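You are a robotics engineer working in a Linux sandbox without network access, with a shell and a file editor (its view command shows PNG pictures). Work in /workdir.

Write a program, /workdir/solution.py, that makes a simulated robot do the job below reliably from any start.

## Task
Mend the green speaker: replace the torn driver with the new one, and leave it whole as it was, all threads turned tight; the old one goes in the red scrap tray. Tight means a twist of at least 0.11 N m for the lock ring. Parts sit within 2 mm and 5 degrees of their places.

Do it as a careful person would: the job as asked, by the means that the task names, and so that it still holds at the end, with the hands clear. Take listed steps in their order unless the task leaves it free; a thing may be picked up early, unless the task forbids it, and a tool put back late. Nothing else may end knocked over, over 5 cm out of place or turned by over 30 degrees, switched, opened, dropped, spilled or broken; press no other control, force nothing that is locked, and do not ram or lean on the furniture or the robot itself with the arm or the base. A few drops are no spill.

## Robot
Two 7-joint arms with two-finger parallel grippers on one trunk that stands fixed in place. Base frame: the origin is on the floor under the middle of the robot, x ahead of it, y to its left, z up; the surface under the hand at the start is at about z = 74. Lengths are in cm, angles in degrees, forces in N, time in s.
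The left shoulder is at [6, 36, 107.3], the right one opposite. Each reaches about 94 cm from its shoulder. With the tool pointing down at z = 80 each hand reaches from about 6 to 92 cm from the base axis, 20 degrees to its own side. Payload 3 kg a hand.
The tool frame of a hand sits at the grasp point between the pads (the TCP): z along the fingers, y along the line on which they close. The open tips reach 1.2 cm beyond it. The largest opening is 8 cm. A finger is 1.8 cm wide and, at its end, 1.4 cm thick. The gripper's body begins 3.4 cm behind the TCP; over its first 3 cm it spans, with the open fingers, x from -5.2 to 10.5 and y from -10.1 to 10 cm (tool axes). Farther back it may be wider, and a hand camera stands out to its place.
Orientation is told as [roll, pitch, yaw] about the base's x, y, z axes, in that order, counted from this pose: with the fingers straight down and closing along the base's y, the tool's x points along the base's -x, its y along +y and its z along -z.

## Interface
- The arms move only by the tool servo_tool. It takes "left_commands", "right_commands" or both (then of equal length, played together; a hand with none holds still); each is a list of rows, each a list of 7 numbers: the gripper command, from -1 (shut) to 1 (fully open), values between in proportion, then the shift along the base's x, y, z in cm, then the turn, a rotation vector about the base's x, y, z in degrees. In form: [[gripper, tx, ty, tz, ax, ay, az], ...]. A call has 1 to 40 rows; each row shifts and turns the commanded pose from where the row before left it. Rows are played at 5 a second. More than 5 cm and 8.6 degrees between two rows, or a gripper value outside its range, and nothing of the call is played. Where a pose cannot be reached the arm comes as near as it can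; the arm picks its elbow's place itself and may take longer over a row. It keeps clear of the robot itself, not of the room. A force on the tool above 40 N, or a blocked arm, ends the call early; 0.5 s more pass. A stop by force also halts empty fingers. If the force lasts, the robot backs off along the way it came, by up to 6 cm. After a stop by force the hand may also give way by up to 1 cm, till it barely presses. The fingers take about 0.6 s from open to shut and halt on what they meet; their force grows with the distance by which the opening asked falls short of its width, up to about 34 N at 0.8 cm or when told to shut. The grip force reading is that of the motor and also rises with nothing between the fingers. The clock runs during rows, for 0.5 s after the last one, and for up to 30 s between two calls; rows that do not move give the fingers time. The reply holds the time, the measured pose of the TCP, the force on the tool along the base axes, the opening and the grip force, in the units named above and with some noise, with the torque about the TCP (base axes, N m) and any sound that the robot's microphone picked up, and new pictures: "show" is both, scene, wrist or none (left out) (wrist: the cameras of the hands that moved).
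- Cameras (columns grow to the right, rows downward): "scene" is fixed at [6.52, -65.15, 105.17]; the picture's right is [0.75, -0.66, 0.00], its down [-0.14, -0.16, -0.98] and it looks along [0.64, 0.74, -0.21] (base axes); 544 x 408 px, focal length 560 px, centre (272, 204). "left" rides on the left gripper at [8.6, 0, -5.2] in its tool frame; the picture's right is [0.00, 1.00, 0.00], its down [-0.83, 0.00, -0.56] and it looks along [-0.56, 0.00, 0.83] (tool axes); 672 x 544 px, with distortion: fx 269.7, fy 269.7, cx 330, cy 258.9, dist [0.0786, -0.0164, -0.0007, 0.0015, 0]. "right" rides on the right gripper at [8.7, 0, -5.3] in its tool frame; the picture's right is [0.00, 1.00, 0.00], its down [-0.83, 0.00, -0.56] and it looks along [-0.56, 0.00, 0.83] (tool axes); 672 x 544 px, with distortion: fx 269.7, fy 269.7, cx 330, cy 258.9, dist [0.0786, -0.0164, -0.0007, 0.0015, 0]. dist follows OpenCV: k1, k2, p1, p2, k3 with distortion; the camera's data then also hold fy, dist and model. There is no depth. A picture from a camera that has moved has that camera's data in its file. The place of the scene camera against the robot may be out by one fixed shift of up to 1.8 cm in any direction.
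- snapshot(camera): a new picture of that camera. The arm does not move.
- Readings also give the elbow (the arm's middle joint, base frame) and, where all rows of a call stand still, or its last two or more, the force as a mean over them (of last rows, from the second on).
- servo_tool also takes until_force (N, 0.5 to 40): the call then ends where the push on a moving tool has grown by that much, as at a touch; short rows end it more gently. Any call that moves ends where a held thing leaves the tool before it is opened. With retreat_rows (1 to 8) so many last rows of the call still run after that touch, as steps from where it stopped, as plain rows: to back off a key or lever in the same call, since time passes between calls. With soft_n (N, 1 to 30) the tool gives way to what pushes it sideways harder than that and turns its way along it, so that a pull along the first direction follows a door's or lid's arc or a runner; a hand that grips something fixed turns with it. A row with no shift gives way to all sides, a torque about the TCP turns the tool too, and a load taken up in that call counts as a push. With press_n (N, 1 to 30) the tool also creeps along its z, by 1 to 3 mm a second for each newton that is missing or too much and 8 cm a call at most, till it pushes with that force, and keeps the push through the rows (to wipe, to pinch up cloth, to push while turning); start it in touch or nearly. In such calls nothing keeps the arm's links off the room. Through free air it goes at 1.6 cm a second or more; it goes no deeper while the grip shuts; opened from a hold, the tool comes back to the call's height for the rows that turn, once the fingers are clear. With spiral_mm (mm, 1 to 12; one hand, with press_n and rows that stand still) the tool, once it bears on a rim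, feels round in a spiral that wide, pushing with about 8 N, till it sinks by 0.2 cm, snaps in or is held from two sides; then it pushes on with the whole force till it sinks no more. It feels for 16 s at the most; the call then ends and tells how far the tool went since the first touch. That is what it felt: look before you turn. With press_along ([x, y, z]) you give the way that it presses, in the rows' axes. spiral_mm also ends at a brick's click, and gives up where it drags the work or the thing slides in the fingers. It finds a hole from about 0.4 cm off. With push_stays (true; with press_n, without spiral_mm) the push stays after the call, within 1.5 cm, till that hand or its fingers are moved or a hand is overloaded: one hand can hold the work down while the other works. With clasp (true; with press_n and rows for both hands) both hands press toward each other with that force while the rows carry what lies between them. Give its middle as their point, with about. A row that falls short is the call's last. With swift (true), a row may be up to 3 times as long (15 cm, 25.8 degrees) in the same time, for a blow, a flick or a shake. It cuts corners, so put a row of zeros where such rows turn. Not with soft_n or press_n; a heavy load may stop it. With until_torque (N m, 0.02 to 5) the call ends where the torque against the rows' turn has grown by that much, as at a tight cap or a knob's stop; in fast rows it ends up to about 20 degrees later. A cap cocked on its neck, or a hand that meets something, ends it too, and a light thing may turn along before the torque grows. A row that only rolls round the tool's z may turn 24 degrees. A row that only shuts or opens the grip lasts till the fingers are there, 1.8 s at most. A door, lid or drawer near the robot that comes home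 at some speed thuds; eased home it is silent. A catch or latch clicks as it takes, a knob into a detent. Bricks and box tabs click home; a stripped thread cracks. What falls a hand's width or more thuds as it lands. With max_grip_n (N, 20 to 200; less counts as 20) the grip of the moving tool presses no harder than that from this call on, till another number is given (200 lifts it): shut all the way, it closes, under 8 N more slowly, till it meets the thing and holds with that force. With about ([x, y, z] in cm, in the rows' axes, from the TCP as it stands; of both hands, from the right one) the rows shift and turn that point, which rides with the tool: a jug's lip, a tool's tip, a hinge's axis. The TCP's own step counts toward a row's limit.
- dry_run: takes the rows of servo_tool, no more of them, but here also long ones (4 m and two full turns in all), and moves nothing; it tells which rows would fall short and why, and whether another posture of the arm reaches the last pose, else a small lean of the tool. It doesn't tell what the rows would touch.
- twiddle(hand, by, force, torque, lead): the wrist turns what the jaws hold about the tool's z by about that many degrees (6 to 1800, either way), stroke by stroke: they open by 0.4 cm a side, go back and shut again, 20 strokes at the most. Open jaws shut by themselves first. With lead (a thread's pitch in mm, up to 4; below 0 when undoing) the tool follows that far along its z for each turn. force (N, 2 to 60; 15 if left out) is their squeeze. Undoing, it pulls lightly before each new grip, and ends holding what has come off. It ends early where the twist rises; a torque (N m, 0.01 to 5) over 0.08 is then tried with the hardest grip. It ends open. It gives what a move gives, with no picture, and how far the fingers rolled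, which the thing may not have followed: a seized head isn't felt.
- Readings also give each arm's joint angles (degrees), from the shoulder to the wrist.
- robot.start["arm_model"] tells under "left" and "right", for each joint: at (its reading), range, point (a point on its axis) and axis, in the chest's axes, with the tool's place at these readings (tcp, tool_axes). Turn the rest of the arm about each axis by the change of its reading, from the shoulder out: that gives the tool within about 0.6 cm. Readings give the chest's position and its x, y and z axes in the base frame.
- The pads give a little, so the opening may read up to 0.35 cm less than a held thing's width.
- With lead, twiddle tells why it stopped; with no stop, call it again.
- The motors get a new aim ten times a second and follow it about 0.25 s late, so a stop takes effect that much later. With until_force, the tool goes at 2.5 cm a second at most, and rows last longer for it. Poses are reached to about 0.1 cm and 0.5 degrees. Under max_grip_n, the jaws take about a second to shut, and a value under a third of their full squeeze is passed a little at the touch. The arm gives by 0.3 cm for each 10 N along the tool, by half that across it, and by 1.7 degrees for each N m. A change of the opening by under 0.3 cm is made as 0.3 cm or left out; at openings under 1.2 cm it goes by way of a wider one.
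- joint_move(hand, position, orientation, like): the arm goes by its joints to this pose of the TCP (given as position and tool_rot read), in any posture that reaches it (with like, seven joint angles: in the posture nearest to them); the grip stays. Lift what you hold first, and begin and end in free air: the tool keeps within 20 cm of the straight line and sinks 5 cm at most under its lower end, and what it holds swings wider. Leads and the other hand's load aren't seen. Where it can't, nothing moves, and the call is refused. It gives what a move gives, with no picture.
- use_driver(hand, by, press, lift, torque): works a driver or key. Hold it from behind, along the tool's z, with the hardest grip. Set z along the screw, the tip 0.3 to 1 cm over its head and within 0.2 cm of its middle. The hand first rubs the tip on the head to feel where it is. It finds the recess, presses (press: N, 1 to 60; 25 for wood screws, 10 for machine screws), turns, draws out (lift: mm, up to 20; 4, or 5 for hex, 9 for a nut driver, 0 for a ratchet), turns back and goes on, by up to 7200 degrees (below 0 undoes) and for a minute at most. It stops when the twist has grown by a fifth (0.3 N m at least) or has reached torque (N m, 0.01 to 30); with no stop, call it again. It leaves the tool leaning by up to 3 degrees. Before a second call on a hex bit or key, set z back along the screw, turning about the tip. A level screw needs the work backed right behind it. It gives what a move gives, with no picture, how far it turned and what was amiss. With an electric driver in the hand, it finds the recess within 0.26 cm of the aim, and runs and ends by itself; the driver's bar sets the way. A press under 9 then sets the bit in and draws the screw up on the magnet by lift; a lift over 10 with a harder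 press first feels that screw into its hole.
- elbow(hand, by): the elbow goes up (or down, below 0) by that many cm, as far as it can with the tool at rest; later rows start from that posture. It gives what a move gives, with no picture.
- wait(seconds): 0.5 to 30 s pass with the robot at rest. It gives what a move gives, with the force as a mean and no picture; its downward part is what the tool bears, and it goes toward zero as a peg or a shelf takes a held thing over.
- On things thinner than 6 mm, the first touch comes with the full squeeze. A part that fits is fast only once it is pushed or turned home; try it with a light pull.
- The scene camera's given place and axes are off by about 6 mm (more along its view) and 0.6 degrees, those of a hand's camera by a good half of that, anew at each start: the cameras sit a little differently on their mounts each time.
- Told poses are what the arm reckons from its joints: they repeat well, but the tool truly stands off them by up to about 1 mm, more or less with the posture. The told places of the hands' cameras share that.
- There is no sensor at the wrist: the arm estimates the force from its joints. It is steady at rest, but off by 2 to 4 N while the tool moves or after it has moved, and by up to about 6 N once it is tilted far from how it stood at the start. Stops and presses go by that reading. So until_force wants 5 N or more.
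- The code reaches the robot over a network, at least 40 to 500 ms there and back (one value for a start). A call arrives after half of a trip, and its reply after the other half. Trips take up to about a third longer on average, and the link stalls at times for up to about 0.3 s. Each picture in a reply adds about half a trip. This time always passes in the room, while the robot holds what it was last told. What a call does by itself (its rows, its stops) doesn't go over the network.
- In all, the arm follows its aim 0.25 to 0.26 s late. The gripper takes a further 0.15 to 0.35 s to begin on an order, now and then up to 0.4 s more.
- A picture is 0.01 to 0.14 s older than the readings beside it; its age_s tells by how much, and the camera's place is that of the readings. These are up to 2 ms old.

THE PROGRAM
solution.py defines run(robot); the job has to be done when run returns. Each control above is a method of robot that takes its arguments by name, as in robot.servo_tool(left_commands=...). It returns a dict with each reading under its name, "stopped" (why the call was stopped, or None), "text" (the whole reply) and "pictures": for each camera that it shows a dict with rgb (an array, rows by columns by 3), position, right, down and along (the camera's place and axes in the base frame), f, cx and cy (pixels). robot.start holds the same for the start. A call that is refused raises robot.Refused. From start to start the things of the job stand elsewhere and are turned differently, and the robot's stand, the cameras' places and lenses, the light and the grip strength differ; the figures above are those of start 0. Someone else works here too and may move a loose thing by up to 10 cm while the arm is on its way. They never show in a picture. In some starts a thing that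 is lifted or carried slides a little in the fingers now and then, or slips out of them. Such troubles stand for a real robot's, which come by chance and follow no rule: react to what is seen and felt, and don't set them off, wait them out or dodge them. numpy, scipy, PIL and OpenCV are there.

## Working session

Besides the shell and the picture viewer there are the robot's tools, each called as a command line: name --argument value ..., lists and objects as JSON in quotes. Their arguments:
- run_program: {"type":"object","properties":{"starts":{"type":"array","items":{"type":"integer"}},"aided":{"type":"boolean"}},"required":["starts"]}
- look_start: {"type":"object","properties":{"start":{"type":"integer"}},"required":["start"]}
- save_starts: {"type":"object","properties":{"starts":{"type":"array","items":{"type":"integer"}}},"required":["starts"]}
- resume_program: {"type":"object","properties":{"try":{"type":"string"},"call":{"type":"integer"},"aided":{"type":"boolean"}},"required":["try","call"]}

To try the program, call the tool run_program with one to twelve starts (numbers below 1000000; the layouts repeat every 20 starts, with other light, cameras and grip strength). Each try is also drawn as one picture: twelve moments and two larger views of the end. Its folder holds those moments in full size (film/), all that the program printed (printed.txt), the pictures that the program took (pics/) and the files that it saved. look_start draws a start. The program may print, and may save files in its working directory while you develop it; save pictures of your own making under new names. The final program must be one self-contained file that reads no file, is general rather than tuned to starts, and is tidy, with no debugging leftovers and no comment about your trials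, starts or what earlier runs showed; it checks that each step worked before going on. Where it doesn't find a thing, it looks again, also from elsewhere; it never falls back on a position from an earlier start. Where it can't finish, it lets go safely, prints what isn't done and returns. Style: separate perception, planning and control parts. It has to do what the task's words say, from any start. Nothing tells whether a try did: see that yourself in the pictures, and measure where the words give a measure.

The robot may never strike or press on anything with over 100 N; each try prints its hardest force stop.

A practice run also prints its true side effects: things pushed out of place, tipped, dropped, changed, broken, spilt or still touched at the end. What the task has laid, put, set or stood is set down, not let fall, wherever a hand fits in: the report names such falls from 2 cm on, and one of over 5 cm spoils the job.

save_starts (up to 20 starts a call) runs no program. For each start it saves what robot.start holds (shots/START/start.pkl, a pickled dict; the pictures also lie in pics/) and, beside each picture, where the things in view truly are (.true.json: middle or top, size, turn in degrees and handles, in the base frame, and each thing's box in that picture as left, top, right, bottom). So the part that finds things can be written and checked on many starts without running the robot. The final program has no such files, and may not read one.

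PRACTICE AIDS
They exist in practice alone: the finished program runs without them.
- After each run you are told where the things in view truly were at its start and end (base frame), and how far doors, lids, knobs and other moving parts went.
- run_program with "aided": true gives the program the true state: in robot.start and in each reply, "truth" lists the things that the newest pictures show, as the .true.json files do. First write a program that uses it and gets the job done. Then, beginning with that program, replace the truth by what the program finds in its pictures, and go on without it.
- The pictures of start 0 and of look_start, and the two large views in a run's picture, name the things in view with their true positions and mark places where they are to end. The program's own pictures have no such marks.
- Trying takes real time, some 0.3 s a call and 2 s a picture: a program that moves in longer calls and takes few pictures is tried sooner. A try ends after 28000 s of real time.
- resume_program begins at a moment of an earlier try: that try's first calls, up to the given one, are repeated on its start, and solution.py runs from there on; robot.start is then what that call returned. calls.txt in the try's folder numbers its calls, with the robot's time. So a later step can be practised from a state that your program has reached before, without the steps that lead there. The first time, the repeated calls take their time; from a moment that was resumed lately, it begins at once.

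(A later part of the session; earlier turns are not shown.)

```bash
cd /workdir && cat src/1_head.py src/2_perception.py
```

```text
"""Replace the torn driver of the green speaker.

Grille, lock ring and gasket come off and are parked on the mat, the torn driver goes into the scrap tray,
and the speaker is rebuilt round the new one. Lengths are in cm, angles in degrees, forces in N.
"""
from dataclasses import dataclass, replace
from functools import cached_property

import cv2
import numpy as np
from scipy.optimize import least_squares
from scipy.spatial.transform import Rotation

# ======================================================================================================
# Geometry
# ======================================================================================================

UP = np.array([0.0, 0.0, 1.0])
NOMINAL_TABLE = 74.0

# The hand's frame is the TCP's, turned so that z is up and the camera towards -x when the fingers point down.
TIP = 1.2
CAMERA = np.array([-8.7, 0.0, 5.3])
FINGER_HALF_WIDTH = 0.9
FINGER_LEVELS = (-TIP, 1.0, 3.4)
FINGER_INSIDE = (0.0, 0.0, 1.2)
FINGER_OUTSIDE = (1.4, 1.7, 4.4)


def unit(vector):
    return vector / np.maximum(np.linalg.norm(vector, axis=-1, keepdims=True), 1e-9)


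def wrap(angle, period=360.0):
    return (angle + period / 2) % period - period / 2


def bearing(vector):
    return np.degrees(np.arctan2(vector[1], vector[0]))


def apart(one, other):
    """Horizontal distance between two places."""
    return np.linalg.norm(np.subtract(one, other)[..., :2], axis=-1)


def turned(yaw, pitch=0.0, roll=0.0):
    return Rotation.from_euler("xyz", [roll, pitch, yaw], degrees=True)


def lattice(*axes):
    return np.stack(np.meshgrid(*axes, indexing="ij"), -1).reshape(-1, len(axes)).astype(float)


@dataclass(frozen=True)
class Pose:
    place: np.ndarray
    turn: Rotation

    def __mul__(self, other):
        return Pose(self.apply(other.place), self.turn * other.turn)

    def inv(self):
        return Pose(-self.turn.inv().apply(self.place), self.turn.inv())

    def apply(self, points):
        return np.asarray(points, float) @ self.turn.as_matrix().T + self.place

    def shifted(self, shift):
        return Pose(self.place + shift, self.turn)

    @property
    def axis(self):
        return self.turn.apply(UP)

    @property
    def tilt(self):
        return np.degrees(np.arccos(np.clip(self.axis[2], -1, 1)))

    @property
    def yaw(self):
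        return bearing(self.turn.apply([1.0, 0.0, 0.0]))


# ======================================================================================================
# Models of the things
# ======================================================================================================

GREEN, ORANGE, PALE, DARK, RED = range(5)
OUT, IN, TOP, BOTTOM = (1, 0), (-1, 0), (0, 1), (0, -1)


def circle(count=48):
    """An outline: its core points and the outward direction at each."""
    angle = np.arange(count) * 2 * np.pi / count
    return np.zeros((count, 3)), np.c_[np.cos(angle), np.sin(angle), np.zeros(count)]


def rectangle(half_x, half_y, count=12):
    """An outline of four straight sides that stop short of the corners."""
    along = np.linspace(-0.8, 0.8, count)[:, None]
    x, y = np.eye(3)[:2]
    sides = [(s * x, half_x, y * half_y) for s in (1, -1)] + [(s * y, half_y, x * half_x) for s in (1, -1)]
    return (np.vstack([out * half + along * span for out, half, span in sides]),
            np.vstack([np.tile(out, (count, 1)) for out, _, _ in sides]))


def loop(outline, offset, z):
    core, out = outline
    return core + offset * out + z * UP


def border(outline, offset, z, face, inward, colour, hidden_face=None):
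    """Edge elements (point, tangent, face normal, normal that must look away, colour) round a coloured face."""
    out = outline[1]
    normal, towards, away = (a * out + b * UP for a, b in (face, inward, hidden_face or np.negative(face)))
    return np.c_[loop(outline, offset, z), np.cross(normal, towards), normal, away, np.full(len(out), colour)]


def corner(outline, offset, z, one, other, colour):
    """Edge elements of a square corner, which shows as an outline where just one of its faces is in sight."""
    return np.vstack([border(outline, offset, z, a, np.negative(b), colour, b)
                      for a, b in ((one, other), (other, one))])


def spots(outline, offset, z, colour, present=True):
    """Points (place, colour, sign) at which a colour has to be present, or absent."""
    points = loop(outline, offset, z)
    return np.c_[points, np.full((len(points), 2), (colour, 1 if present else -1))]


@dataclass(frozen=True, eq=False)
class Thing:
    """A rigid shape about its own origin, which for a part is the middle of the band it is gripped by."""
    name: str
    edges: np.ndarray
    spots: np.ndarray
    hull: np.ndarray
    symmetry: float = 0.0   # the turn after which it looks the same; 0 if it is round
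    width: float = 0.0      # between the pads
    opening: float = 0.0    # of the fingers on their way to it
    grip: tuple = (0.0, 0.0, 0.0)   # the TCP's place when it is gripped
    seat: float = 0.0       # the origin's height over the table in the whole speaker

    @cached_property
    def foot(self):
        return -self.hull[:, 2].min()

    @cached_property
    def radius(self):
        return apart(self.hull, 0).max()


def box_hull(half_x, half_y, low, high):
    return lattice(np.linspace(-half_x, half_x, 5), np.linspace(-half_y, half_y, 5), (low, high))


def round_hull(*rims):
    return np.vstack([loop(circle(16), radius, z) for radius, z in rims])


def driver(name):
    return Thing(
        name,
        edges=np.vstack([DRIVER_FACE, corner(circle(), 1.89, -0.25, BOTTOM, OUT, DARK)]),
        spots=np.vstack([spots(circle(10), 1.6, 0.25, DARK), spots(circle(4), 0.15, 0.1, ORANGE),
                         spots(circle(6), 2.4, 0.0, DARK, False)]),
        hull=round_hull((1.9, 0.25), (1.9, -0.25), (1.5, 0.47), (1.1, -2.13)),
        width=3.7, opening=6.0, grip=(0.0, 0.0, 0.97), seat=4.75)


DRIVER_FACE = np.vstack([corner(circle(), 1.89, 0.25, TOP, OUT, DARK), border(circle(24), 0.39, 0.05, TOP, IN, ORANGE)])
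TORN, NEW = driver("torn driver"), driver("new driver")
DRIVERS = (TORN, NEW)
SEATED_DRIVER = replace(NEW, edges=DRIVER_FACE)   # the flange's lower rim does not show against the black neck
GRILLE = Thing(
    "grille",
    edges=np.vstack([border(rectangle(2.38, 2.88), 0, 1.15, TOP, OUT, GREEN),
                     corner(rectangle(2.77, 3.27, 6), 0, 1.15, TOP, OUT, GREEN)]),
    spots=np.vstack([spots(rectangle(2.6, 3.1, 3), 0, 1.15, GREEN), spots(rectangle(1.9, 2.4, 2), 0, 1.15, DARK)]),
    hull=box_hull(2.8, 3.3, -1.15, 1.15), symmetry=180, width=6.58, opening=8.0, grip=(0.0, 0.0, 0.47), seat=4.95)
RING = Thing(
    "lock ring",
    edges=np.vstack([border(circle(), 2.3, 0.8, TOP, IN, PALE), border(circle(), 1.56, 0.8, TOP, OUT, PALE)]),
    spots=np.vstack([spots(circle(10), 1.93, 0.8, PALE), spots(circle(6), 1.1, 0.8, PALE, False),
                     spots(circle(6), 2.75, 0.8, PALE, False)]),
    hull=round_hull((2.3, 0.8), (2.3, -0.8)), width=4.5, opening=6.4, grip=(0.0, 0.0, 1.0), seat=4.9)
GASKET = Thing(
    "gasket",
    edges=np.vstack([corner(circle(), 1.9, 0.2, TOP, OUT, ORANGE), corner(circle(), 1.51, 0.2, TOP, IN, ORANGE),
                     corner(circle(), 1.9, -0.2, BOTTOM, OUT, ORANGE)]),
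    spots=np.vstack([spots(circle(12), 1.7, 0.15, ORANGE), spots(circle(4), 0.9, 0.0, ORANGE, False)]),
    hull=round_hull((1.9, 0.2), (1.9, -0.2)), width=0.42, opening=1.9, grip=(0.0, 1.65, 1.15), seat=5.2)
TRAY = Thing(
    "scrap tray",
    edges=np.vstack([corner(rectangle(4.94, 6.45), 0, 1.5, TOP, OUT, RED),
                     corner(rectangle(4.94, 6.45), 0, -1.35, BOTTOM, OUT, RED)]),
    spots=np.vstack([spots(rectangle(4.3, 5.8, 3), 0, 1.5, RED), spots(rectangle(5.8, 7.3, 3), 0, 1.5, RED, False)]),
    hull=box_hull(5.0, 6.5, -1.5, 1.5), symmetry=180)
TRAY_WALL = 0.4

# The clamped speaker, about the point of the table under its axis: boxes (x from, to, y from, to, top) and its neck.
PLATE_EDGES = border(rectangle(4.96, 6.96), 0, 0.97, TOP, IN, PALE)
FIXTURE = [(-5.0, 5.0, -7.0, 7.0, 1.0), (-2.5, 2.5, -4.5, 4.5, 2.6), (-0.3, 0.3, -7.0, 0.0, 2.3),
           (-0.6, 0.6, -7.9, -7.0, 2.6), (-2.8, 2.8, -3.3, 3.3, 3.8)]
PEGS = [(x - 0.2, x + 0.2, y - 0.2, y + 0.2, 4.4) for x in (-2.25, 2.25) for y in (-2.75, 2.75)]
NECK_RADIUS, BORE_RADIUS, NECK_TOP, BORE_FLOOR = 1.9, 1.5, 4.5, 1.5


# ======================================================================================================
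# Perception
# ======================================================================================================

# How far a fit may move a pose: along x, y, z, then about them.
LEVEL = (2.0, 2.0, 0.0, 0.0, 0.0, 15.0)
FREE = (2.0, 2.0, 1.0, 20.0, 20.0, 15.0)
FIXED = (0.0,) * 6
MOUNT_PLAY = (0.4, 0.4, 0.7, 0.4, 0.4, 0.4)
EDGE_STEP = 0.22


class View:
    """A hand camera's picture, with where it was taken from and where the fingers were."""

    def __init__(self, picture, mount, hand, gap):
        self.rgb = cv2.GaussianBlur(picture["rgb"].astype(np.float32), (0, 0), 0.8)
        self.size = np.array(self.rgb.shape[1::-1])
        self.focal = np.array([picture["f"], picture.get("fy", picture["f"])])
        self.centre = np.array([picture["cx"], picture["cy"]])
        self.distortion = picture.get("dist", [0.0] * 5)
        self.told_origin = np.array(picture["position"], float)
        self.told_axes = np.array([picture["right"], picture["down"], picture["along"]], float)
        self.hand, self.gap = hand, gap
        self.remount(mount)

    def remount(self, mount):
        """Correct the camera's told pose by a shift and a turn in its own axes."""
        self.mount = mount
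        self.origin = self.told_origin + mount[:3] @ self.told_axes
        self.axes = Rotation.from_rotvec(mount[3:], degrees=True).as_matrix() @ self.told_axes

    @cached_property
    def contrasts(self):
        """Per colour, a measure linear in brightness, which puts edges where they are."""
        r, g, b = cv2.split(self.rgb)
        return np.array([(2 * g - r - b) / 80, (r - b) / 120, self.rgb.min(2) / 90, -self.rgb.max(2) / 55,
                         (r - g) / 100])

    @cached_property
    def colours(self):
        """Per colour, how much each pixel is of it, from 0 to 1, in light or in shadow."""
        r, g, b = cv2.split(self.rgb)
        high, low = self.rgb.max(2), self.rgb.min(2)
        warm, yellow, grey = (r - g) / (r + 20), (g - b) / (r + 20), (0.3 - (high - low) / (high + 20)) / 0.12
        return np.clip([(g - np.maximum(r, b)) / (g + 20) / 0.2,
                        np.minimum((warm - 0.1) / 0.2, (yellow - 0.07) / 0.1),
                        np.minimum((low - 55) / 40, grey),
                        np.minimum((125 - high) / 40, grey),
                        np.minimum((warm - 0.2) / 0.3, (0.2 - yellow) / 0.1)], 0, 1)

    def project(self, points):
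        local = (points - self.origin) @ self.axes.T
        depth = np.maximum(local[..., 2], 0.1)
        x, y = local[..., 0] / depth, local[..., 1] / depth
        k1, k2, p1, p2, k3 = self.distortion
        r2 = np.minimum(x * x + y * y, 3.5)
        radial = 1 + r2 * (k1 + r2 * (k2 + r2 * k3))
        u = x * (radial + 2 * p1 * y) + p2 * (r2 + 2 * x * x)
        v = y * (radial + 2 * p2 * x) + p1 * (r2 + 2 * y * y)
        return np.stack([u, v], -1) * self.focal + self.centre

    def pixels(self, points):
        """Row and column of each point's pixel, and whether it is in the picture."""
        at = self.project(points)
        whole = np.clip(at + 0.5, 0, self.size - 1).astype(int)
        return whole[..., 1], whole[..., 0], ((at > 4) & (at < self.size - 5)).all(-1)

    def in_sight(self, points):
        """Whether each point is in the picture and not behind a finger."""
        local = self.hand.inv().apply(points)
        clear = self.pixels(points)[2]
        for x in (-FINGER_HALF_WIDTH, 0.0, FINGER_HALF_WIDTH):
            share = (x - CAMERA[0]) / np.maximum(local[:, 0] - CAMERA[0], 1e-3)
            _, y, z = (CAMERA + share[:, None] * (local - CAMERA)).T
            out = np.abs(y) - self.gap / 2
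            clear &= ~((share < 1) & (z > -TIP - 0.15) & (out > np.interp(z, FINGER_LEVELS, FINGER_INSIDE) - 0.15)
                       & (out < np.interp(z, FINGER_LEVELS, FINGER_OUTSIDE) + 0.15))
        return clear

    def match_edges(self, edges, pose, reach):
        """For the edge elements in sight: their indices and normals, and the place, offset and height of the step."""
        points = pose.apply(edges[:, :3])
        tangent, face, away = (pose.turn.apply(edges[:, k:k + 3]) for k in (3, 6, 9))
        sight = unit(self.origin - points)
        index = np.flatnonzero(((face * sight).sum(1) > 0.05) & ((away * sight).sum(1) < 0.05) & self.in_sight(points))
        at = self.project(points[index])
        along = unit(self.project(points[index] + 0.01 * tangent[index]) - at)
        normal = along[:, ::-1] * (-1, 1)
        steps = np.arange(-reach - 2, reach + 2.1, 0.5)
        profile = self.contrast_at(edges[index, 12:].astype(int), at[:, None] + steps[:, None] * normal[:, None])
        rise, offsets = profile[:, 6:] - profile[:, :-6], steps[3:-3]
        best = (rise * (1 - 0.4 * (offsets / reach) ** 2))[:, 1:-1].argmax(1) + 1
        before, peak, after = (rise[np.arange(len(best)), best + k] for k in (-1, 0, 1))
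        offset = offsets[best] + np.clip((after - before) / np.maximum(8 * peak - 4 * (before + after), 1e-4), -0.5, 0.5)
        return index, normal, at + offset[:, None] * normal, offset, peak

    def contrast_at(self, colour, at):
        at = np.clip(at, 0, self.size - 1.001)
        (u, v), (a, b) = np.moveaxis(at.astype(int), -1, 0), np.moveaxis(at % 1, -1, 0)
        c = self.contrasts
        return ((c[colour, v, u] * (1 - a) + c[colour, v, u + 1] * a) * (1 - b)
                + (c[colour, v + 1, u] * (1 - a) + c[colour, v + 1, u + 1] * a) * b)

    def colour_match(self, spot_list, points):
        """How well the picture has the spots' colours at these points (..., spot, 3), from 0 to 1."""
        row, column, inside = self.pixels(points)
        amount = self.colours[spot_list[:, 3].astype(int), row, column]
        return (np.where(spot_list[:, 4] > 0, amount, 1 - amount) * inside).mean(-1)


def fit(edges, views, pose, play, mount_play=FIXED, reaches=(8, 4, 2.5)):
    """Move a pose, and the camera's mount if it has play, till the edges lie on the steps in the pictures."""
    play = np.r_[play, mount_play]
    free = play > 0
    mount = views[0].mount

    def moved(values):
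        change = np.zeros(12)
        change[free] = values * play[free]
        if free[6:].any():
            for view in views:
                view.remount(mount + change[6:])
        return Pose(pose.place + change[:3], Rotation.from_rotvec(change[3:6], degrees=True) * pose.turn)

    def misfit(values, matches):
        points = moved(values).apply(edges[:, :3])
        gaps = np.concatenate([((view.project(points[index]) - target) * normal).sum(1)[step > EDGE_STEP]
                               for view, (index, normal, target, _, step) in zip(views, matches)])
        scale = reach / 5
        return np.r_[np.sign(gaps) * scale * np.sqrt(np.log1p((gaps / scale) ** 2)), 0.7 * values]

    values = np.zeros(free.sum())
    for reach in reaches:
        matches = [view.match_edges(edges, moved(values), reach) for view in views]
        values = least_squares(misfit, values, args=(matches,), method="lm", xtol=1e-4, ftol=1e-4).x
    return moved(values)


def support(edges, views, pose, tolerance=1.2):
    """The share of the edge elements in sight that lie on a step."""
    hits = np.concatenate([(np.abs(offset) < tolerance) & (step > EDGE_STEP)
                           for _, _, _, offset, step in (view.match_edges(edges, pose, 3) for view in views)])
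    return hits.sum() / max(len(hits), 30)


def score(thing, views, pose):
    """How sure the pictures make it that the thing has this pose, from 0 to 1."""
    points = pose.apply(thing.spots[:, :3])
    seen = [(view, view.in_sight(points)) for view in views]
    colour = [view.colour_match(thing.spots[keep], points[keep]) for view, keep in seen if keep.mean() > 0.4]
    return support(thing.edges, views, pose) * np.mean(colour) if colour else 0.0


def looks_torn(view, pose):
    """The torn driver's cone is much paler than its flange; the new one's is as dark."""
    cone, flange = (view.rgb[view.pixels(pose.apply(loop(circle(32), radius, z)))[:2]].mean(1)
                    for radius, z in ((0.85, 0.15), (1.68, 0.25)))
    return np.percentile(cone, 60) > 1.7 * np.median(flange)


def hole_is_dark(view, pose):
    """Whether a driver hangs under a held gasket, so that nothing else shows through it."""
    probes = np.vstack([spots(circle(24), radius, 0.0, DARK) for radius in (0.8, 1.0, 1.2)])
    points = pose.apply(probes[:, :3])
    keep = view.in_sight(points) & (view.hand.inv().apply(points)[:, 0] > 0)
    return keep.sum() > 3 and view.colour_match(probes[keep], points[keep]) > 0.7


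def level_turns(thing):
    return [turned(yaw) for yaw in (np.arange(0, thing.symmetry, 7.5) if thing.symmetry else [0])]


def tilted_turns(thing):
    tilts, spins = (range(10, 41, 10), level_turns(thing)[::2]) if thing.symmetry else (range(10, 101, 10), [turned(0)])
    return [turned(way) * turned(0, tilt) * turned(-way) * spin
            for tilt in tilts for spin in spins
            for way in np.linspace(0, 360, round(30 * np.sin(np.radians(tilt))) + 1, endpoint=False)]


def search(thing, views, ground, around, radius, turns, play, step=0.3, count=6):
    """The best poses, each with its score, in which the thing could rest on the ground near a place."""
    span = np.arange(-radius, radius + 1e-6, step)
    places = lattice(span + around[0], span + around[1], [0])
    tops = places + np.outer(ground(places) + 2 * thing.foot, UP)
    hint = np.max([view.colour_match(thing.spots[:1], tops[:, None]) for view in views], 0).reshape(len(span), -1)
    near = cv2.dilate(np.uint8(hint > 0.6), np.ones((2 * int(thing.radius / step) + 1,) * 2, np.uint8))
    places = places[near.ravel() > 0]
    found = []
    for turn in turns:
        hull, points = turn.apply(thing.hull), turn.apply(thing.spots[:, :3])
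        places[:, 2] = (ground(places[:, None] + hull) - hull[:, 2]).max(1)
        likeness = sum(view.colour_match(thing.spots, places[:, None] + points) for view in views)
        found += [(likeness[k], Pose(places[k].copy(), turn)) for k in np.argsort(-likeness)[:300]]
    picked = []
    for _, pose in sorted(found, key=lambda item: -item[0])[:1500]:
        if len(picked) < count and all(apart(pose.place, other.place) > 1.0 or pose.axis @ other.axis < 0.93
                                       for other in picked):
            picked.append(pose)
    fitted = [fit(thing.edges, views, pose, play) for pose in picked]
    return sorted(((score(thing, views, pose), pose) for pose in fitted), key=lambda item: -item[0])


class BareMat:
    """How far each place near the speaker is from anything that does not have the mat's colour."""
    CELL, HALF = 0.25, 35.0

    def __init__(self, view, speaker):
        span = np.arange(-self.HALF, self.HALF, self.CELL)
        places = lattice(span, span, [0]) + speaker.place
        rgb = view.rgb[view.pixels(places)[:2]] + 5
        hue = rgb / rgb.sum(1, keepdims=True)
        seen = view.in_sight(places)
        mat_hue = np.median(hue[seen & (np.abs(apart(places, speaker.place) - 10) < 2)], 0)
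        bare = seen & (np.linalg.norm(hue - mat_hue, axis=1) < 0.06)
        bare = cv2.medianBlur(np.uint8(bare).reshape(len(span), -1), 3)
        self.room = cv2.distanceTransform(bare, cv2.DIST_L2, 5) * self.CELL
        self.corner = speaker.place[:2] - self.HALF

    def __call__(self, points):
        cell = np.clip((points[..., :2] - self.corner) / self.CELL + 0.5, 0, len(self.room) - 1).astype(int)
        return self.room[cell[..., 0], cell[..., 1]]
```

```bash
cd /workdir && cat src/3_planning.py
```

```text
# ======================================================================================================
# Planning
# ======================================================================================================

# A stance is a pose of the hand as six numbers: x, y, z, roll, pitch, yaw, with the yaw not wrapped.
WRIST_BACK, WRIST_ASIDE, ARM_SPAN = 20.7, 8.8, 70.0
YAW_RANGE = {"left": (-190.0, 100.0), "right": (-100.0, 190.0)}   # about the bearing from the shoulder
EASY_REACH = 66.0
HAND_BODY = np.vstack([lattice(np.linspace(-3, 3, 5), np.linspace(-10, 10, 15), [3.4]),
                       lattice(np.linspace(-10.5, 5.2, 12), (-2.5, 0, 2.5), [3.4]),
                       lattice((-10.5, 6.5), (-4, 0, 4), (7, 12))])


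def hand_pose(stance):
    return Pose(stance[:3], turned(*stance[:2:-1]))


def finger_points(gap):
    levels = np.linspace(FINGER_LEVELS[0], FINGER_LEVELS[-1], 5)
    inside, outside = (np.interp(levels, FINGER_LEVELS, side) for side in (FINGER_INSIDE, FINGER_OUTSIDE))
    return np.array([(x, sign * (gap / 2 + out), z)
                     for z, near, far in zip(levels, inside, outside) for out in np.linspace(near, far, 4)
                     for x in (-FINGER_HALF_WIDTH, 0, FINGER_HALF_WIDTH) for sign in (1, -1)])


class Ground:
    """A height map of the table with the clamped speaker, if it is known, and the given things."""
    CELL, HALF = 0.1, 45.0

    def __init__(self, centre, speaker=None, poses=()):
        self.corner = centre[:2] - self.HALF
        self.heights = {0.0: np.full((round(2 * self.HALF / self.CELL),) * 2, centre[2], np.float32)}
        if speaker:
            for x0, x1, y0, y1, top in FIXTURE + PEGS:
                self.paint(speaker.apply(lattice((x0, x1), (y0, y1), [top])))
            self.paint(speaker.apply(loop(circle(), NECK_RADIUS, NECK_TOP)))
            self.paint(speaker.apply(loop(circle(), BORE_RADIUS, BORE_FLOOR)), hollow=True)
        for thing, pose in sorted(poses, key=lambda item: item[0] is not TRAY):
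            if thing is TRAY:
                self.paint(pose.apply(thing.hull))
                self.paint(pose.apply(lattice((-1, 1), (-1, 1), [-1]) * (thing.hull.max(0) - TRAY_WALL)), hollow=True)
            else:
                self.paint(pose.apply(thing.hull))

    def paint(self, points, hollow=False):
        """Raise the map to the points' top within their outline, or cut it down to that."""
        heights = self.heights[0.0]
        inside = np.zeros(heights.shape, np.uint8)
        cv2.fillConvexPoly(inside, cv2.convexHull(self.cells(points)[:, ::-1].astype(np.int32)), 1)
        top = points[:, 2].max()
        heights[inside > 0] = top if hollow else np.maximum(heights[inside > 0], top)

    def cells(self, points):
        return np.clip((points[..., :2] - self.corner) / self.CELL + 0.5, 0, 2 * self.HALF / self.CELL - 1).astype(int)

    def __call__(self, points, margin=0.0):
        """The greatest height within the margin of each point."""
        if margin not in self.heights:
            disc = cv2.getStructuringElement(cv2.MORPH_ELLIPSE, (2 * round(margin / self.CELL) + 1,) * 2)
            self.heights[margin] = cv2.dilate(self.heights[0.0], disc)
        cell = self.cells(points)
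        return self.heights[margin][cell[..., 0], cell[..., 1]]

    def headroom(self, points, margin):
        return (points[..., 2] - self(points, margin)).min(-1)

    def rest(self, thing, pose):
        """The pose raised or lowered till the thing rests on the ground."""
        return pose.shifted(-self.headroom(pose.apply(thing.hull), 0.0) * UP)

    def crowding(self, hand, gap):
        """A cost for how near the hand comes to things; infinite if it would touch them."""
        fingers, body = hand.apply(finger_points(gap)), hand.apply(HAND_BODY)
        if self.headroom(fingers, 0.1) < -0.15 or self.headroom(body, 0.5) < 0.3:
            return np.inf
        return (sum(self.headroom(fingers, margin) < -0.15 for margin in (0.3, 0.6))
                + 2 * (self.headroom(body, 1.2) < 0.7))


@dataclass(frozen=True)
class Reach:
    """Where an arm can put its hand."""
    side: str
    shoulder: np.ndarray

    def spans(self, hand):
        outward = (hand.place - self.shoulder) * (1, 1, 0)
        outward = unit(outward - hand.axis * (outward @ hand.axis))
        return np.linalg.norm(hand.place + WRIST_BACK * hand.axis - WRIST_ASIDE * outward - self.shoulder) < ARM_SPAN

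    def yaw_limits(self, place):
        return np.add(YAW_RANGE[self.side], bearing(place - self.shoulder))

    def stance(self, place, pitch, yaw):
        """The stance with this yaw, give or take a full turn, or None if the arm cannot take it."""
        low, high = self.yaw_limits(place)
        stance = np.r_[place, 0.0, pitch, low + (yaw - low) % 360]
        return stance if stance[5] <= high and self.spans(hand_pose(stance)) else None

    def drawn_in(self, place, distance):
        """The place, moved level towards the shoulder till it is no farther than the distance from it."""
        outward = (place - self.shoulder) * (1, 1, 0)
        return place - unit(outward) * max(0.0, np.linalg.norm(outward) - distance)

    def viewpoint(self, target, yaw, height):
        """An upright stance from which the camera sees the target: over it, or higher and short of it if it is far."""
        place = self.drawn_in(target, ARM_SPAN + WRIST_ASIDE - 2)
        short = apart(place, target)
        if short > 2:
            ahead = bearing(target - self.shoulder)
            yaw = ahead + np.clip(wrap(yaw - ahead), -60, 60)
        return np.r_[place + (height + short) * UP, 0.0, 0.0, np.clip(yaw, *self.yaw_limits(place))]


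def awkwardness(stance, square):
    """The cost of a stance: an upright hand that is square to the speaker costs nothing."""
    return abs(stance[4]) / 2 + abs(wrap(stance[5] - square)) / 45


def grasps(part, pose, reach, ground, square):
    """The stances, each with its cost, in which the arm can take the part."""
    level = pose.tilt < 6
    if part.symmetry:
        yaws = bearing(pose.turn.apply([0.0, 1.0, 0.0])) + np.array([-90, 90])
    elif level or part is GASKET:
        yaws = square + np.arange(0, 360, 15)
    else:
        yaws = bearing(pose.axis) + np.array([0, 180])
    for yaw in yaws:
        axis = turned(-yaw).apply(pose.axis)
        slope = 0.0 if level else np.degrees(np.arctan2(axis[0], axis[2]))
        for pitch in range(0, 31, 5) if level else range(-30, 51, 5):
            turn = turned(yaw, pitch)
            closing = turn.apply([0.0, 1.0, 0.0])
            wall = part.grip[1] * unit(closing - pose.axis * (closing @ pose.axis))
            height = part.grip[2] if level or part is GASKET else min(part.grip[2], 0.7)
            stance = reach.stance(pose.place + wall + height * turn.apply(UP), pitch, yaw)
            if stance is not None:
                cost = awkwardness(stance, square) / (1 if level else 5) + abs(pitch - slope) / 20
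                yield cost + ground.crowding(hand_pose(stance), part.opening), stance


def placings(part, hold, goals, reach, ground, square, seating):
    """The stances, each with its cost, that stand the held part upright at one of the goals."""
    upright = -np.degrees(np.arctan2(hold.axis[0], hold.axis[2]))
    pitches = [upright] + [pitch for pitch in range(-30, 51, 10) if not seating and 5 < abs(pitch - upright) < 45]
    for rank, goal in enumerate(goals):
        for pitch in pitches:
            own_yaw = (turned(0, pitch) * hold.turn).as_euler("xyz", degrees=True)[2]
            for yaw in [goal.yaw - own_yaw] if part.symmetry and seating else square + np.arange(0, 360, 15):
                turn = turned(yaw, pitch)
                pose = Pose(goal.place, turn * hold.turn)
                pose = pose if seating else ground.rest(part, pose)
                stance = reach.stance(pose.place - turn.apply(hold.place), pitch, yaw)
                if stance is not None and pose.place[2] < goal.place[2] + 1.0:
                    cost = rank / 4 + awkwardness(stance, square) + abs(pitch - upright)
                    hand = hand_pose(stance).shifted(0.4 * UP if seating or part is GASKET else 0)
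                    yield cost + ground.crowding(hand, release_gap(part)), stance


def release_gap(part):
    return min(part.width + 1.4, part.opening)


def cheapest(options):
    """The (cost, stance) of least finite cost, or None."""
    return min((option for option in options if np.isfinite(option[0])), key=lambda option: option[0], default=None)


def parking_places(part, speaker, bare, ground, reach, count=4):
    """Poses on the bare mat, best first: near the speaker, with room for the fingers and within easy reach."""
    span = np.arange(-26.0, 26.1)
    places = lattice(span, span, [part.foot]) + speaker.place
    fingers = finger_points(part.opening)
    outline = speaker.turn.apply(np.vstack([part.hull, fingers[fingers[:, 2] < 1] + part.grip]))
    room = bare(places[:, None] + outline).min(1)
    headroom = ground.headroom(places[:, None] + speaker.turn.apply(HAND_BODY + part.grip), 1.2)
    cost = apart(places, speaker.place) - 2.5 * np.minimum(room, 3.0) + 10 * (headroom < 0.7)
    cost += 0.5 * np.maximum(apart(places, reach.shoulder) - EASY_REACH + 4, 0)
    cost[(room < 0.7) | (apart(places, reach.shoulder) > ARM_SPAN + 6)] = np.inf
    chosen = []
    while len(chosen) < count and np.isfinite(cost.min()):
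        chosen.append(Pose(places[cost.argmin()], speaker.turn))
        cost[apart(places, chosen[-1].place) < 4] = np.inf
    return chosen


def tray_places(tray):
    """Poses for a driver on the tray's floor, the middle first."""
    floor = TRAY_WALL - TRAY.foot + TORN.foot
    return [tray * Pose(np.array([x, y, floor]), turned(0))
            for x, y in ((0, 0), (0, -2), (0, 2), (-1.5, -2), (-1.5, 2), (1.5, -2), (1.5, 2))]


def route(start, goal, hub, ground, points):
    """Stances from start to goal, high enough for the hand's points; large turns are made over the hub."""
    stops = [start, goal]
    swing = abs(goal[5] - start[5])
    if swing > 100 or abs(goal[4] - start[4]) > 6 or (swing > 20 and abs(goal[4]) > 6):
        level = max(start[2], goal[2])
        stops[1:1] = [np.r_[hub[:2], level, start[3:]], np.r_[hub[:2], level, goal[3:]]]
    way = np.vstack([np.linspace(a, b, 2 + int(np.abs((b - a) * (2, 2, 0, 0.3, 0.3, 0.3)).max()))
                     for a, b in zip(stops, stops[1:])])
    safe = max(stance[2] - ground.headroom(hand_pose(stance).apply(points), 1.2) for stance in way) + 0.9
    return [np.r_[stop[:2], max(stop[2], safe), stop[3:]] for stop in stops] + [goal]
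```

```bash
cd /workdir && sed -n 1,330p src/4_control.py
```

```text
# ======================================================================================================
# Control
# ======================================================================================================

REST = {"left": np.array([40.0, 48.0, 108.0, 0.0, 0.0, 0.0]), "right": np.array([40.0, -44.0, 106.0, 0.0, 0.0, 0.0])}
FULL_GAP = 8.0
STILL = [0.0] * 6
SURE, LIKELY = 0.55, 0.4   # scores
TIGHT = 0.25   # N m, well over the 0.11 that is asked for
TRIES = 7


class Mishap(Exception):
    """A step went wrong in a way that another try may mend."""


class Unfinished(Exception):
    """The job cannot go on."""


class Arm:
    """One arm with its gripper and camera."""

    def __init__(self, robot, side):
        self.robot, self.side = robot, side
        shoulder = np.array(robot.start["chest position"]) + (6.0, 36.0 if side == "left" else -36.0, 0.0)
        self.reach = Reach(side, shoulder)
        self.mount = np.zeros(6)
        self.command = 1.0
        self.read(robot.start)

    def read(self, reply):
        self.reply = reply
        self.gap = reply[f"{self.side}_grip_width"]
        self.stance = np.r_[reply[f"{self.side}_position"], reply[f"{self.side}_tool_rot"]].astype(float)
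        wrist = reply[f"{self.side}_joint angles"][6] * (1 if self.side == "left" else -1)
        wound = bearing(self.stance[:3] - self.reach.shoulder) + wrist
        self.stance[5] = wound + wrap(self.stance[5] - wound)

    @property
    def pose(self):
        return hand_pose(self.stance)

    @property
    def height(self):
        return self.stance[2]

    def heard(self, sound):
        return sound in self.reply["text"]

    def play(self, rows, **options):
        """Play rows of shifts and turns; True if they were stopped."""
        for first in range(0, len(rows), 40):
            commands = [[self.command, *map(float, row)] for row in rows[first:first + 40]]
            self.read(self.robot.servo_tool(**{f"{self.side}_commands": commands}, **options))
            if self.reply["stopped"]:
                return True
        return False

    def move(self, goal, step=3.0, **options):
        change = goal - self.stance
        if np.linalg.norm(change[:3]) < 0.1 and np.abs(change[3:]).max() < 0.7:
            return
        count = int(np.ceil(max(np.linalg.norm(change[:3]) / step, np.abs(change[3:]).sum() / 8)))
        turns = [hand_pose(stance).turn for stance in np.linspace(self.stance, goal, count + 1)]
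        rows = [[*change[:3] / count, *(b * a.inv()).as_rotvec(degrees=True)] for a, b in zip(turns, turns[1:])]
        if self.play(rows + [STILL], **options):
            raise Mishap(self.reply["stopped"])
        if np.linalg.norm((goal - self.stance)[:3]) > 0.8:
            raise Mishap("the arm fell short of its goal")

    def lift(self, height, step=3.0, **options):
        self.move(raised(self.stance, height), step, **options)

    def lower_to(self, goal):
        self.move(goal, 0.5, until_force=12)

    def settle(self, goal):
        """Trim away what a free move has left between the hand and its goal."""
        for _ in range(4):
            shift = (goal - self.stance)[:3]
            turn = (hand_pose(goal).turn * self.pose.turn.inv()).as_rotvec(degrees=True)
            if apart(shift, 0) < 0.035 and abs(shift[2]) < 0.07 and np.linalg.norm(turn) < 0.5:
                return
            if np.linalg.norm(shift) > 1 or np.linalg.norm(turn) > 5 or self.play([[*shift, *turn], STILL]):
                raise Mishap("the hand does not settle")

    def feel_down(self, lowest, force):
        """Go down slowly till the force grows by so much; True if it did."""
        count = int(np.ceil((self.height - lowest) / 0.1))
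        return count > 0 and self.play([[0, 0, (lowest - self.height) / count, 0, 0, 0]] * count, until_force=force)

    def touch(self, expected, force=6, beyond=0.6):
        """Feel down to about an expected height; a stop well above it is tried again, as the force reading drifts."""
        for _ in range(2):
            if not self.feel_down(expected - beyond, force) or self.height < expected + 0.3:
                break

    def fingers(self, gap):
        command = min(2 * gap / FULL_GAP - 1, 1.0)
        if command != self.command:
            self.command = command
            self.play([STILL] * 2)

    def holds(self, part):
        return self.command == -1 and -0.3 < self.gap - part.width < 0.35

    def twiddle(self, **options):
        """Turn the ring stroke by stroke; gives the robot's account of why it ended."""
        self.read(self.robot.twiddle(hand=self.side, force=20, **options))
        self.command = None
        return self.reply["text"]

    def look(self):
        picture = self.robot.snapshot(camera=self.side)["pictures"][self.side]
        return View(picture, self.mount, self.pose, self.gap)


def raised(stance, height):
    return stance + (0, 0, height, 0, 0, 0)


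class Bench:
    """The two arms and what is known of the things: moves the hands round them and keeps track of them."""

    def __init__(self, robot):
        self.arms = {side: Arm(robot, side) for side in ("right", "left")}
        self.arm = self.arms["right"]
        self.calibrated = set()
        self.speaker = None
        self.poses = {}
        self.load = self.hold = None   # the part in the hand, and its pose in the hand's frame
        self.bare = None

    # ---- what is known

    @property
    def square(self):
        return self.speaker.yaw

    def ground(self, *without):
        poses = [(thing, pose) for thing, pose in self.poses.items() if thing not in (*without, self.load)]
        return Ground(self.speaker.place, self.speaker, poses)

    def seat(self, part):
        return self.speaker.shifted(part.seat * UP)

    def on_axis(self, part, pose):
        """Whether the part lies level on its seat or a little over it."""
        seat = self.seat(part)
        return (apart(pose.place, seat.place) < 0.35 and -0.3 < pose.place[2] - seat.place[2] < 0.75 and pose.tilt < 8
                and (not part.symmetry or abs(wrap(pose.yaw - seat.yaw, part.symmetry)) < 5))

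    def seated(self, part, pose):
        off = pose.place - self.seat(part).place
        return self.on_axis(part, pose) and apart(off, 0) < 0.15 and abs(off[2]) < 0.14 and pose.tilt < 3

    def on_mat(self, part, pose):
        return pose.tilt < 6 and abs(pose.place[2] - part.foot - self.speaker.place[2]) < 0.3

    def in_tray(self, pose):
        return (np.abs(self.poses[TRAY].inv().apply(pose.place)[:2]) < TRAY.hull.max(0)[:2] - 1).all()

    # ---- moving

    def travel(self, goal):
        arm = self.arm
        points = np.vstack([HAND_BODY, finger_points(arm.gap)] + ([self.hold.apply(self.load.hull)] if self.load else []))
        hub = arm.reach.drawn_in(self.speaker.place, EASY_REACH)
        *stops, goal = route(arm.stance, goal, hub, self.ground(), points)
        for stop in stops:
            arm.move(stop)
        arm.lower_to(goal)

    def use(self, side):
        """Work on with this arm, the other out of its way."""
        arm = self.arms[side]
        if arm is not self.arm:
            self.withdraw()
            arm.read(self.arm.reply)
            self.arm = arm
            arm.move(arm.reach.viewpoint(self.speaker.place, self.square, 24))
        if side not in self.calibrated:
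            self.calibrate(PLATE_EDGES, self.speaker, FIXED, ((0, 0, 13), (0, 20, 16), (-90, 0, 13)))

    def withdraw(self):
        self.travel(self.arm.reach.viewpoint(self.arm.reach.drawn_in(self.speaker.place, EASY_REACH), 0, 24))
        self.arm.move(REST[self.arm.side])

    # ---- looking

    def look_at(self, target, yaw=0.0, height=6.5):
        self.travel(self.arm.reach.viewpoint(target, self.square + yaw, height))
        return self.arm.look()

    def calibrate(self, edges, pose, play, stations):
        """Find how the camera sits on the hand from pictures of one target; stations are (yaw, pitch, height)."""
        arm, views = self.arm, []
        for yaw, pitch, height in stations:
            stance = arm.reach.viewpoint(pose.place, self.square + yaw, height)
            stance[4] = pitch
            if pitch:
                stance[:3] = arm.reach.drawn_in(stance[:3], EASY_REACH)
            self.travel(stance)
            views.append(arm.look())
        pose = fit(edges, views, pose, play, MOUNT_PLAY, (14, 10, 6, 4, 2.5))
        if support(edges, views, pose) < SURE:
            raise Mishap("the camera's calibration does not fit its pictures")
        arm.mount = views[0].mount
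        self.calibrated.add(arm.side)
        return pose

    def find_speaker(self):
        """Find the grille from high up, then measure it and the right camera's mount together."""
        right, left = self.arms["right"], self.arms["left"]
        left.move(REST["left"])
        right.read(left.reply)
        for x, y, yaw in ((56, -8, 0), (54, 10, 15), (54, -26, -10), (42, -8, 0), (66, -8, 0)):
            right.move(np.array([x, y, 102, 0, 0, yaw], float))
            centre = np.array([x + 8, y, NOMINAL_TABLE])
            table = Ground(centre + (GRILLE.seat - GRILLE.foot) * UP)
            play = (2.0, 2.0, 2.0, 0.0, 0.0, 15.0)
            for likeness, pose in search(GRILLE, [right.look()], table, centre, 26, level_turns(GRILLE), play):
                if likeness < SURE or abs(pose.place[2] - GRILLE.seat - NOMINAL_TABLE) > 3:
                    continue
                self.place_speaker(pose)
                try:
                    stations = ((0, 0, 12), (0, 20, 12), (90, 0, 9), (180, 0, 9), (0, 0, 6))
                    self.place_speaker(self.calibrate(GRILLE.edges, self.poses[GRILLE], play, stations))
                    return
                except Mishap:
                    right.move(np.r_[right.stance[:2], 102, 0, 0, 0])
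        raise Unfinished("the speaker is not to be seen")

    def place_speaker(self, grille):
        self.speaker = Pose(grille.place - GRILLE.seat * UP, turned(wrap(grille.yaw, 180)))
        self.poses = {part: self.seat(part) for part in (TORN, GASKET, RING, GRILLE)}

    def overviews(self):
        for x, y in ((-5, 0), (0, -14), (0, 12), (8, -4), (-14, -4)):
            yield self.look_at(self.speaker.place + (x, y, 0), height=24)

    def sightings(self, thing, view, around, radius):
        """Where the thing seems to stand upright in one picture, best first."""
        ground = self.ground(thing)
        found = search(thing, [view], ground, around, radius, level_turns(thing), LEVEL)
        return [(likeness, self.keep_yaw(thing, pose)) for likeness, pose in found if self.is_itself(thing, [view], pose)]

    def is_itself(self, thing, views, pose):
        """Tell the two drivers apart, wherever a picture shows the face."""
        facing = [view for view in views if unit(view.origin - pose.place) @ pose.axis > 0.6]
        if thing not in DRIVERS or not facing:
            return True
        return (np.mean([looks_torn(view, pose) for view in facing]) >= 0.5) == (thing is TORN)

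    def keep_yaw(self, thing, pose):
        """Of the turns that look alike, the one nearest to how the thing last stood."""
        if thing.symmetry and thing in self.poses and abs(wrap(pose.yaw - self.poses[thing].yaw)) > 90:
            return Pose(pose.place, pose.turn * turned(180))
        return pose

    def survey(self):
        """From high up, see where the mat is bare and catch up with loose things that were moved."""
        view = next(self.overviews())
        self.bare = BareMat(view, self.speaker)
        for thing in (TRAY, NEW, GRILLE, RING, GASKET):
            last = self.poses.get(thing)
            if last and (not self.on_mat(thing, last) or score(thing, [view], fit(thing.edges, [view], last, LEVEL)) > SURE):
                continue
            for likeness, pose in self.sightings(thing, view, *((last.place, 13) if last else (self.speaker.place, 30)))[:1]:
                if likeness > SURE and self.on_mat(thing, pose):
                    self.poses[thing] = pose

    def locate(self, thing):
        """Look closely where the thing was last, then wherever wider looks suggest."""
        for place in self.leads(thing):
            pose = self.inspect(thing, place)
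            if pose:
                self.poses[thing] = pose
                return pose
        raise Unfinished(f"the {thing.name} is not to be found")

    def leads(self, thing):
        tried = [self.poses[thing].place] if thing in self.poses else []
        yield from tried
        for view in self.overviews():
            for likeness, pose in self.sightings(thing, view, self.speaker.place, 32)[:2]:
                if likeness > 0.25 and all(apart(pose.place, place) > 4 for place in tried):
                    tried.append(pose.place)
                    yield pose.place

    def inspect(self, thing, place):
        """The thing's pose if it is near the place: one picture does for it upright on the mat, else it takes more."""
        ground = self.ground(thing)
        height = 14 if thing is TRAY else 6.5
        target = np.r_[place[:2], max(place[2], ground(place))]
        views = [self.look_at(target, 0, height)]
        on_speaker = thing.seat and apart(place, self.speaker.place) < 3
        if not on_speaker:
            for likeness, pose in self.sightings(thing, views[0], place, 13)[:1]:
                if likeness > SURE and (self.on_mat(thing, pose) or thing is TORN and self.in_tray(pose)):
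                    return pose
        views.append(self.look_at(target, 90 if self.arm.side == "right" else -90, height))
        if on_speaker:
            shape = SEATED_DRIVER if thing in DRIVERS else thing
            for rise in (0.0, 0.5):
                pose = self.keep_yaw(thing, fit(shape.edges, views, self.seat(thing).shifted(rise * UP), FREE))
                if score(shape, views, pose) > SURE and self.on_axis(thing, pose) and self.is_itself(thing, views, pose):
                    return pose
        views.append(self.look_at(target, -75 if self.arm.side == "right" else 75, height))
        turns = level_turns(thing) + (tilted_turns(thing) if thing.seat else [])
        for likeness, pose in search(thing, views, ground, place, 7, turns, FREE, count=10):
            if likeness > LIKELY and self.is_itself(thing, views, pose):
                return self.keep_yaw(thing, pose)
        return None

    def look_at_load(self):
        """Measure how the part sits in the fingers."""
        view = self.arm.look()
        pose = fit(self.load.edges, [view], view.hand * self.hold, (0.5, 0.5, 0.3, 10, 10, 5), reaches=(12, 8, 4, 2.5))
        if score(self.load, [view], pose) < LIKELY:
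            raise Mishap(f"the {self.load.name} has shifted in the fingers")
        self.hold = view.hand.inv() * pose
        return view, pose


class Repair(Bench):
    """The job, step by step."""

    # ---- taking and setting down
```

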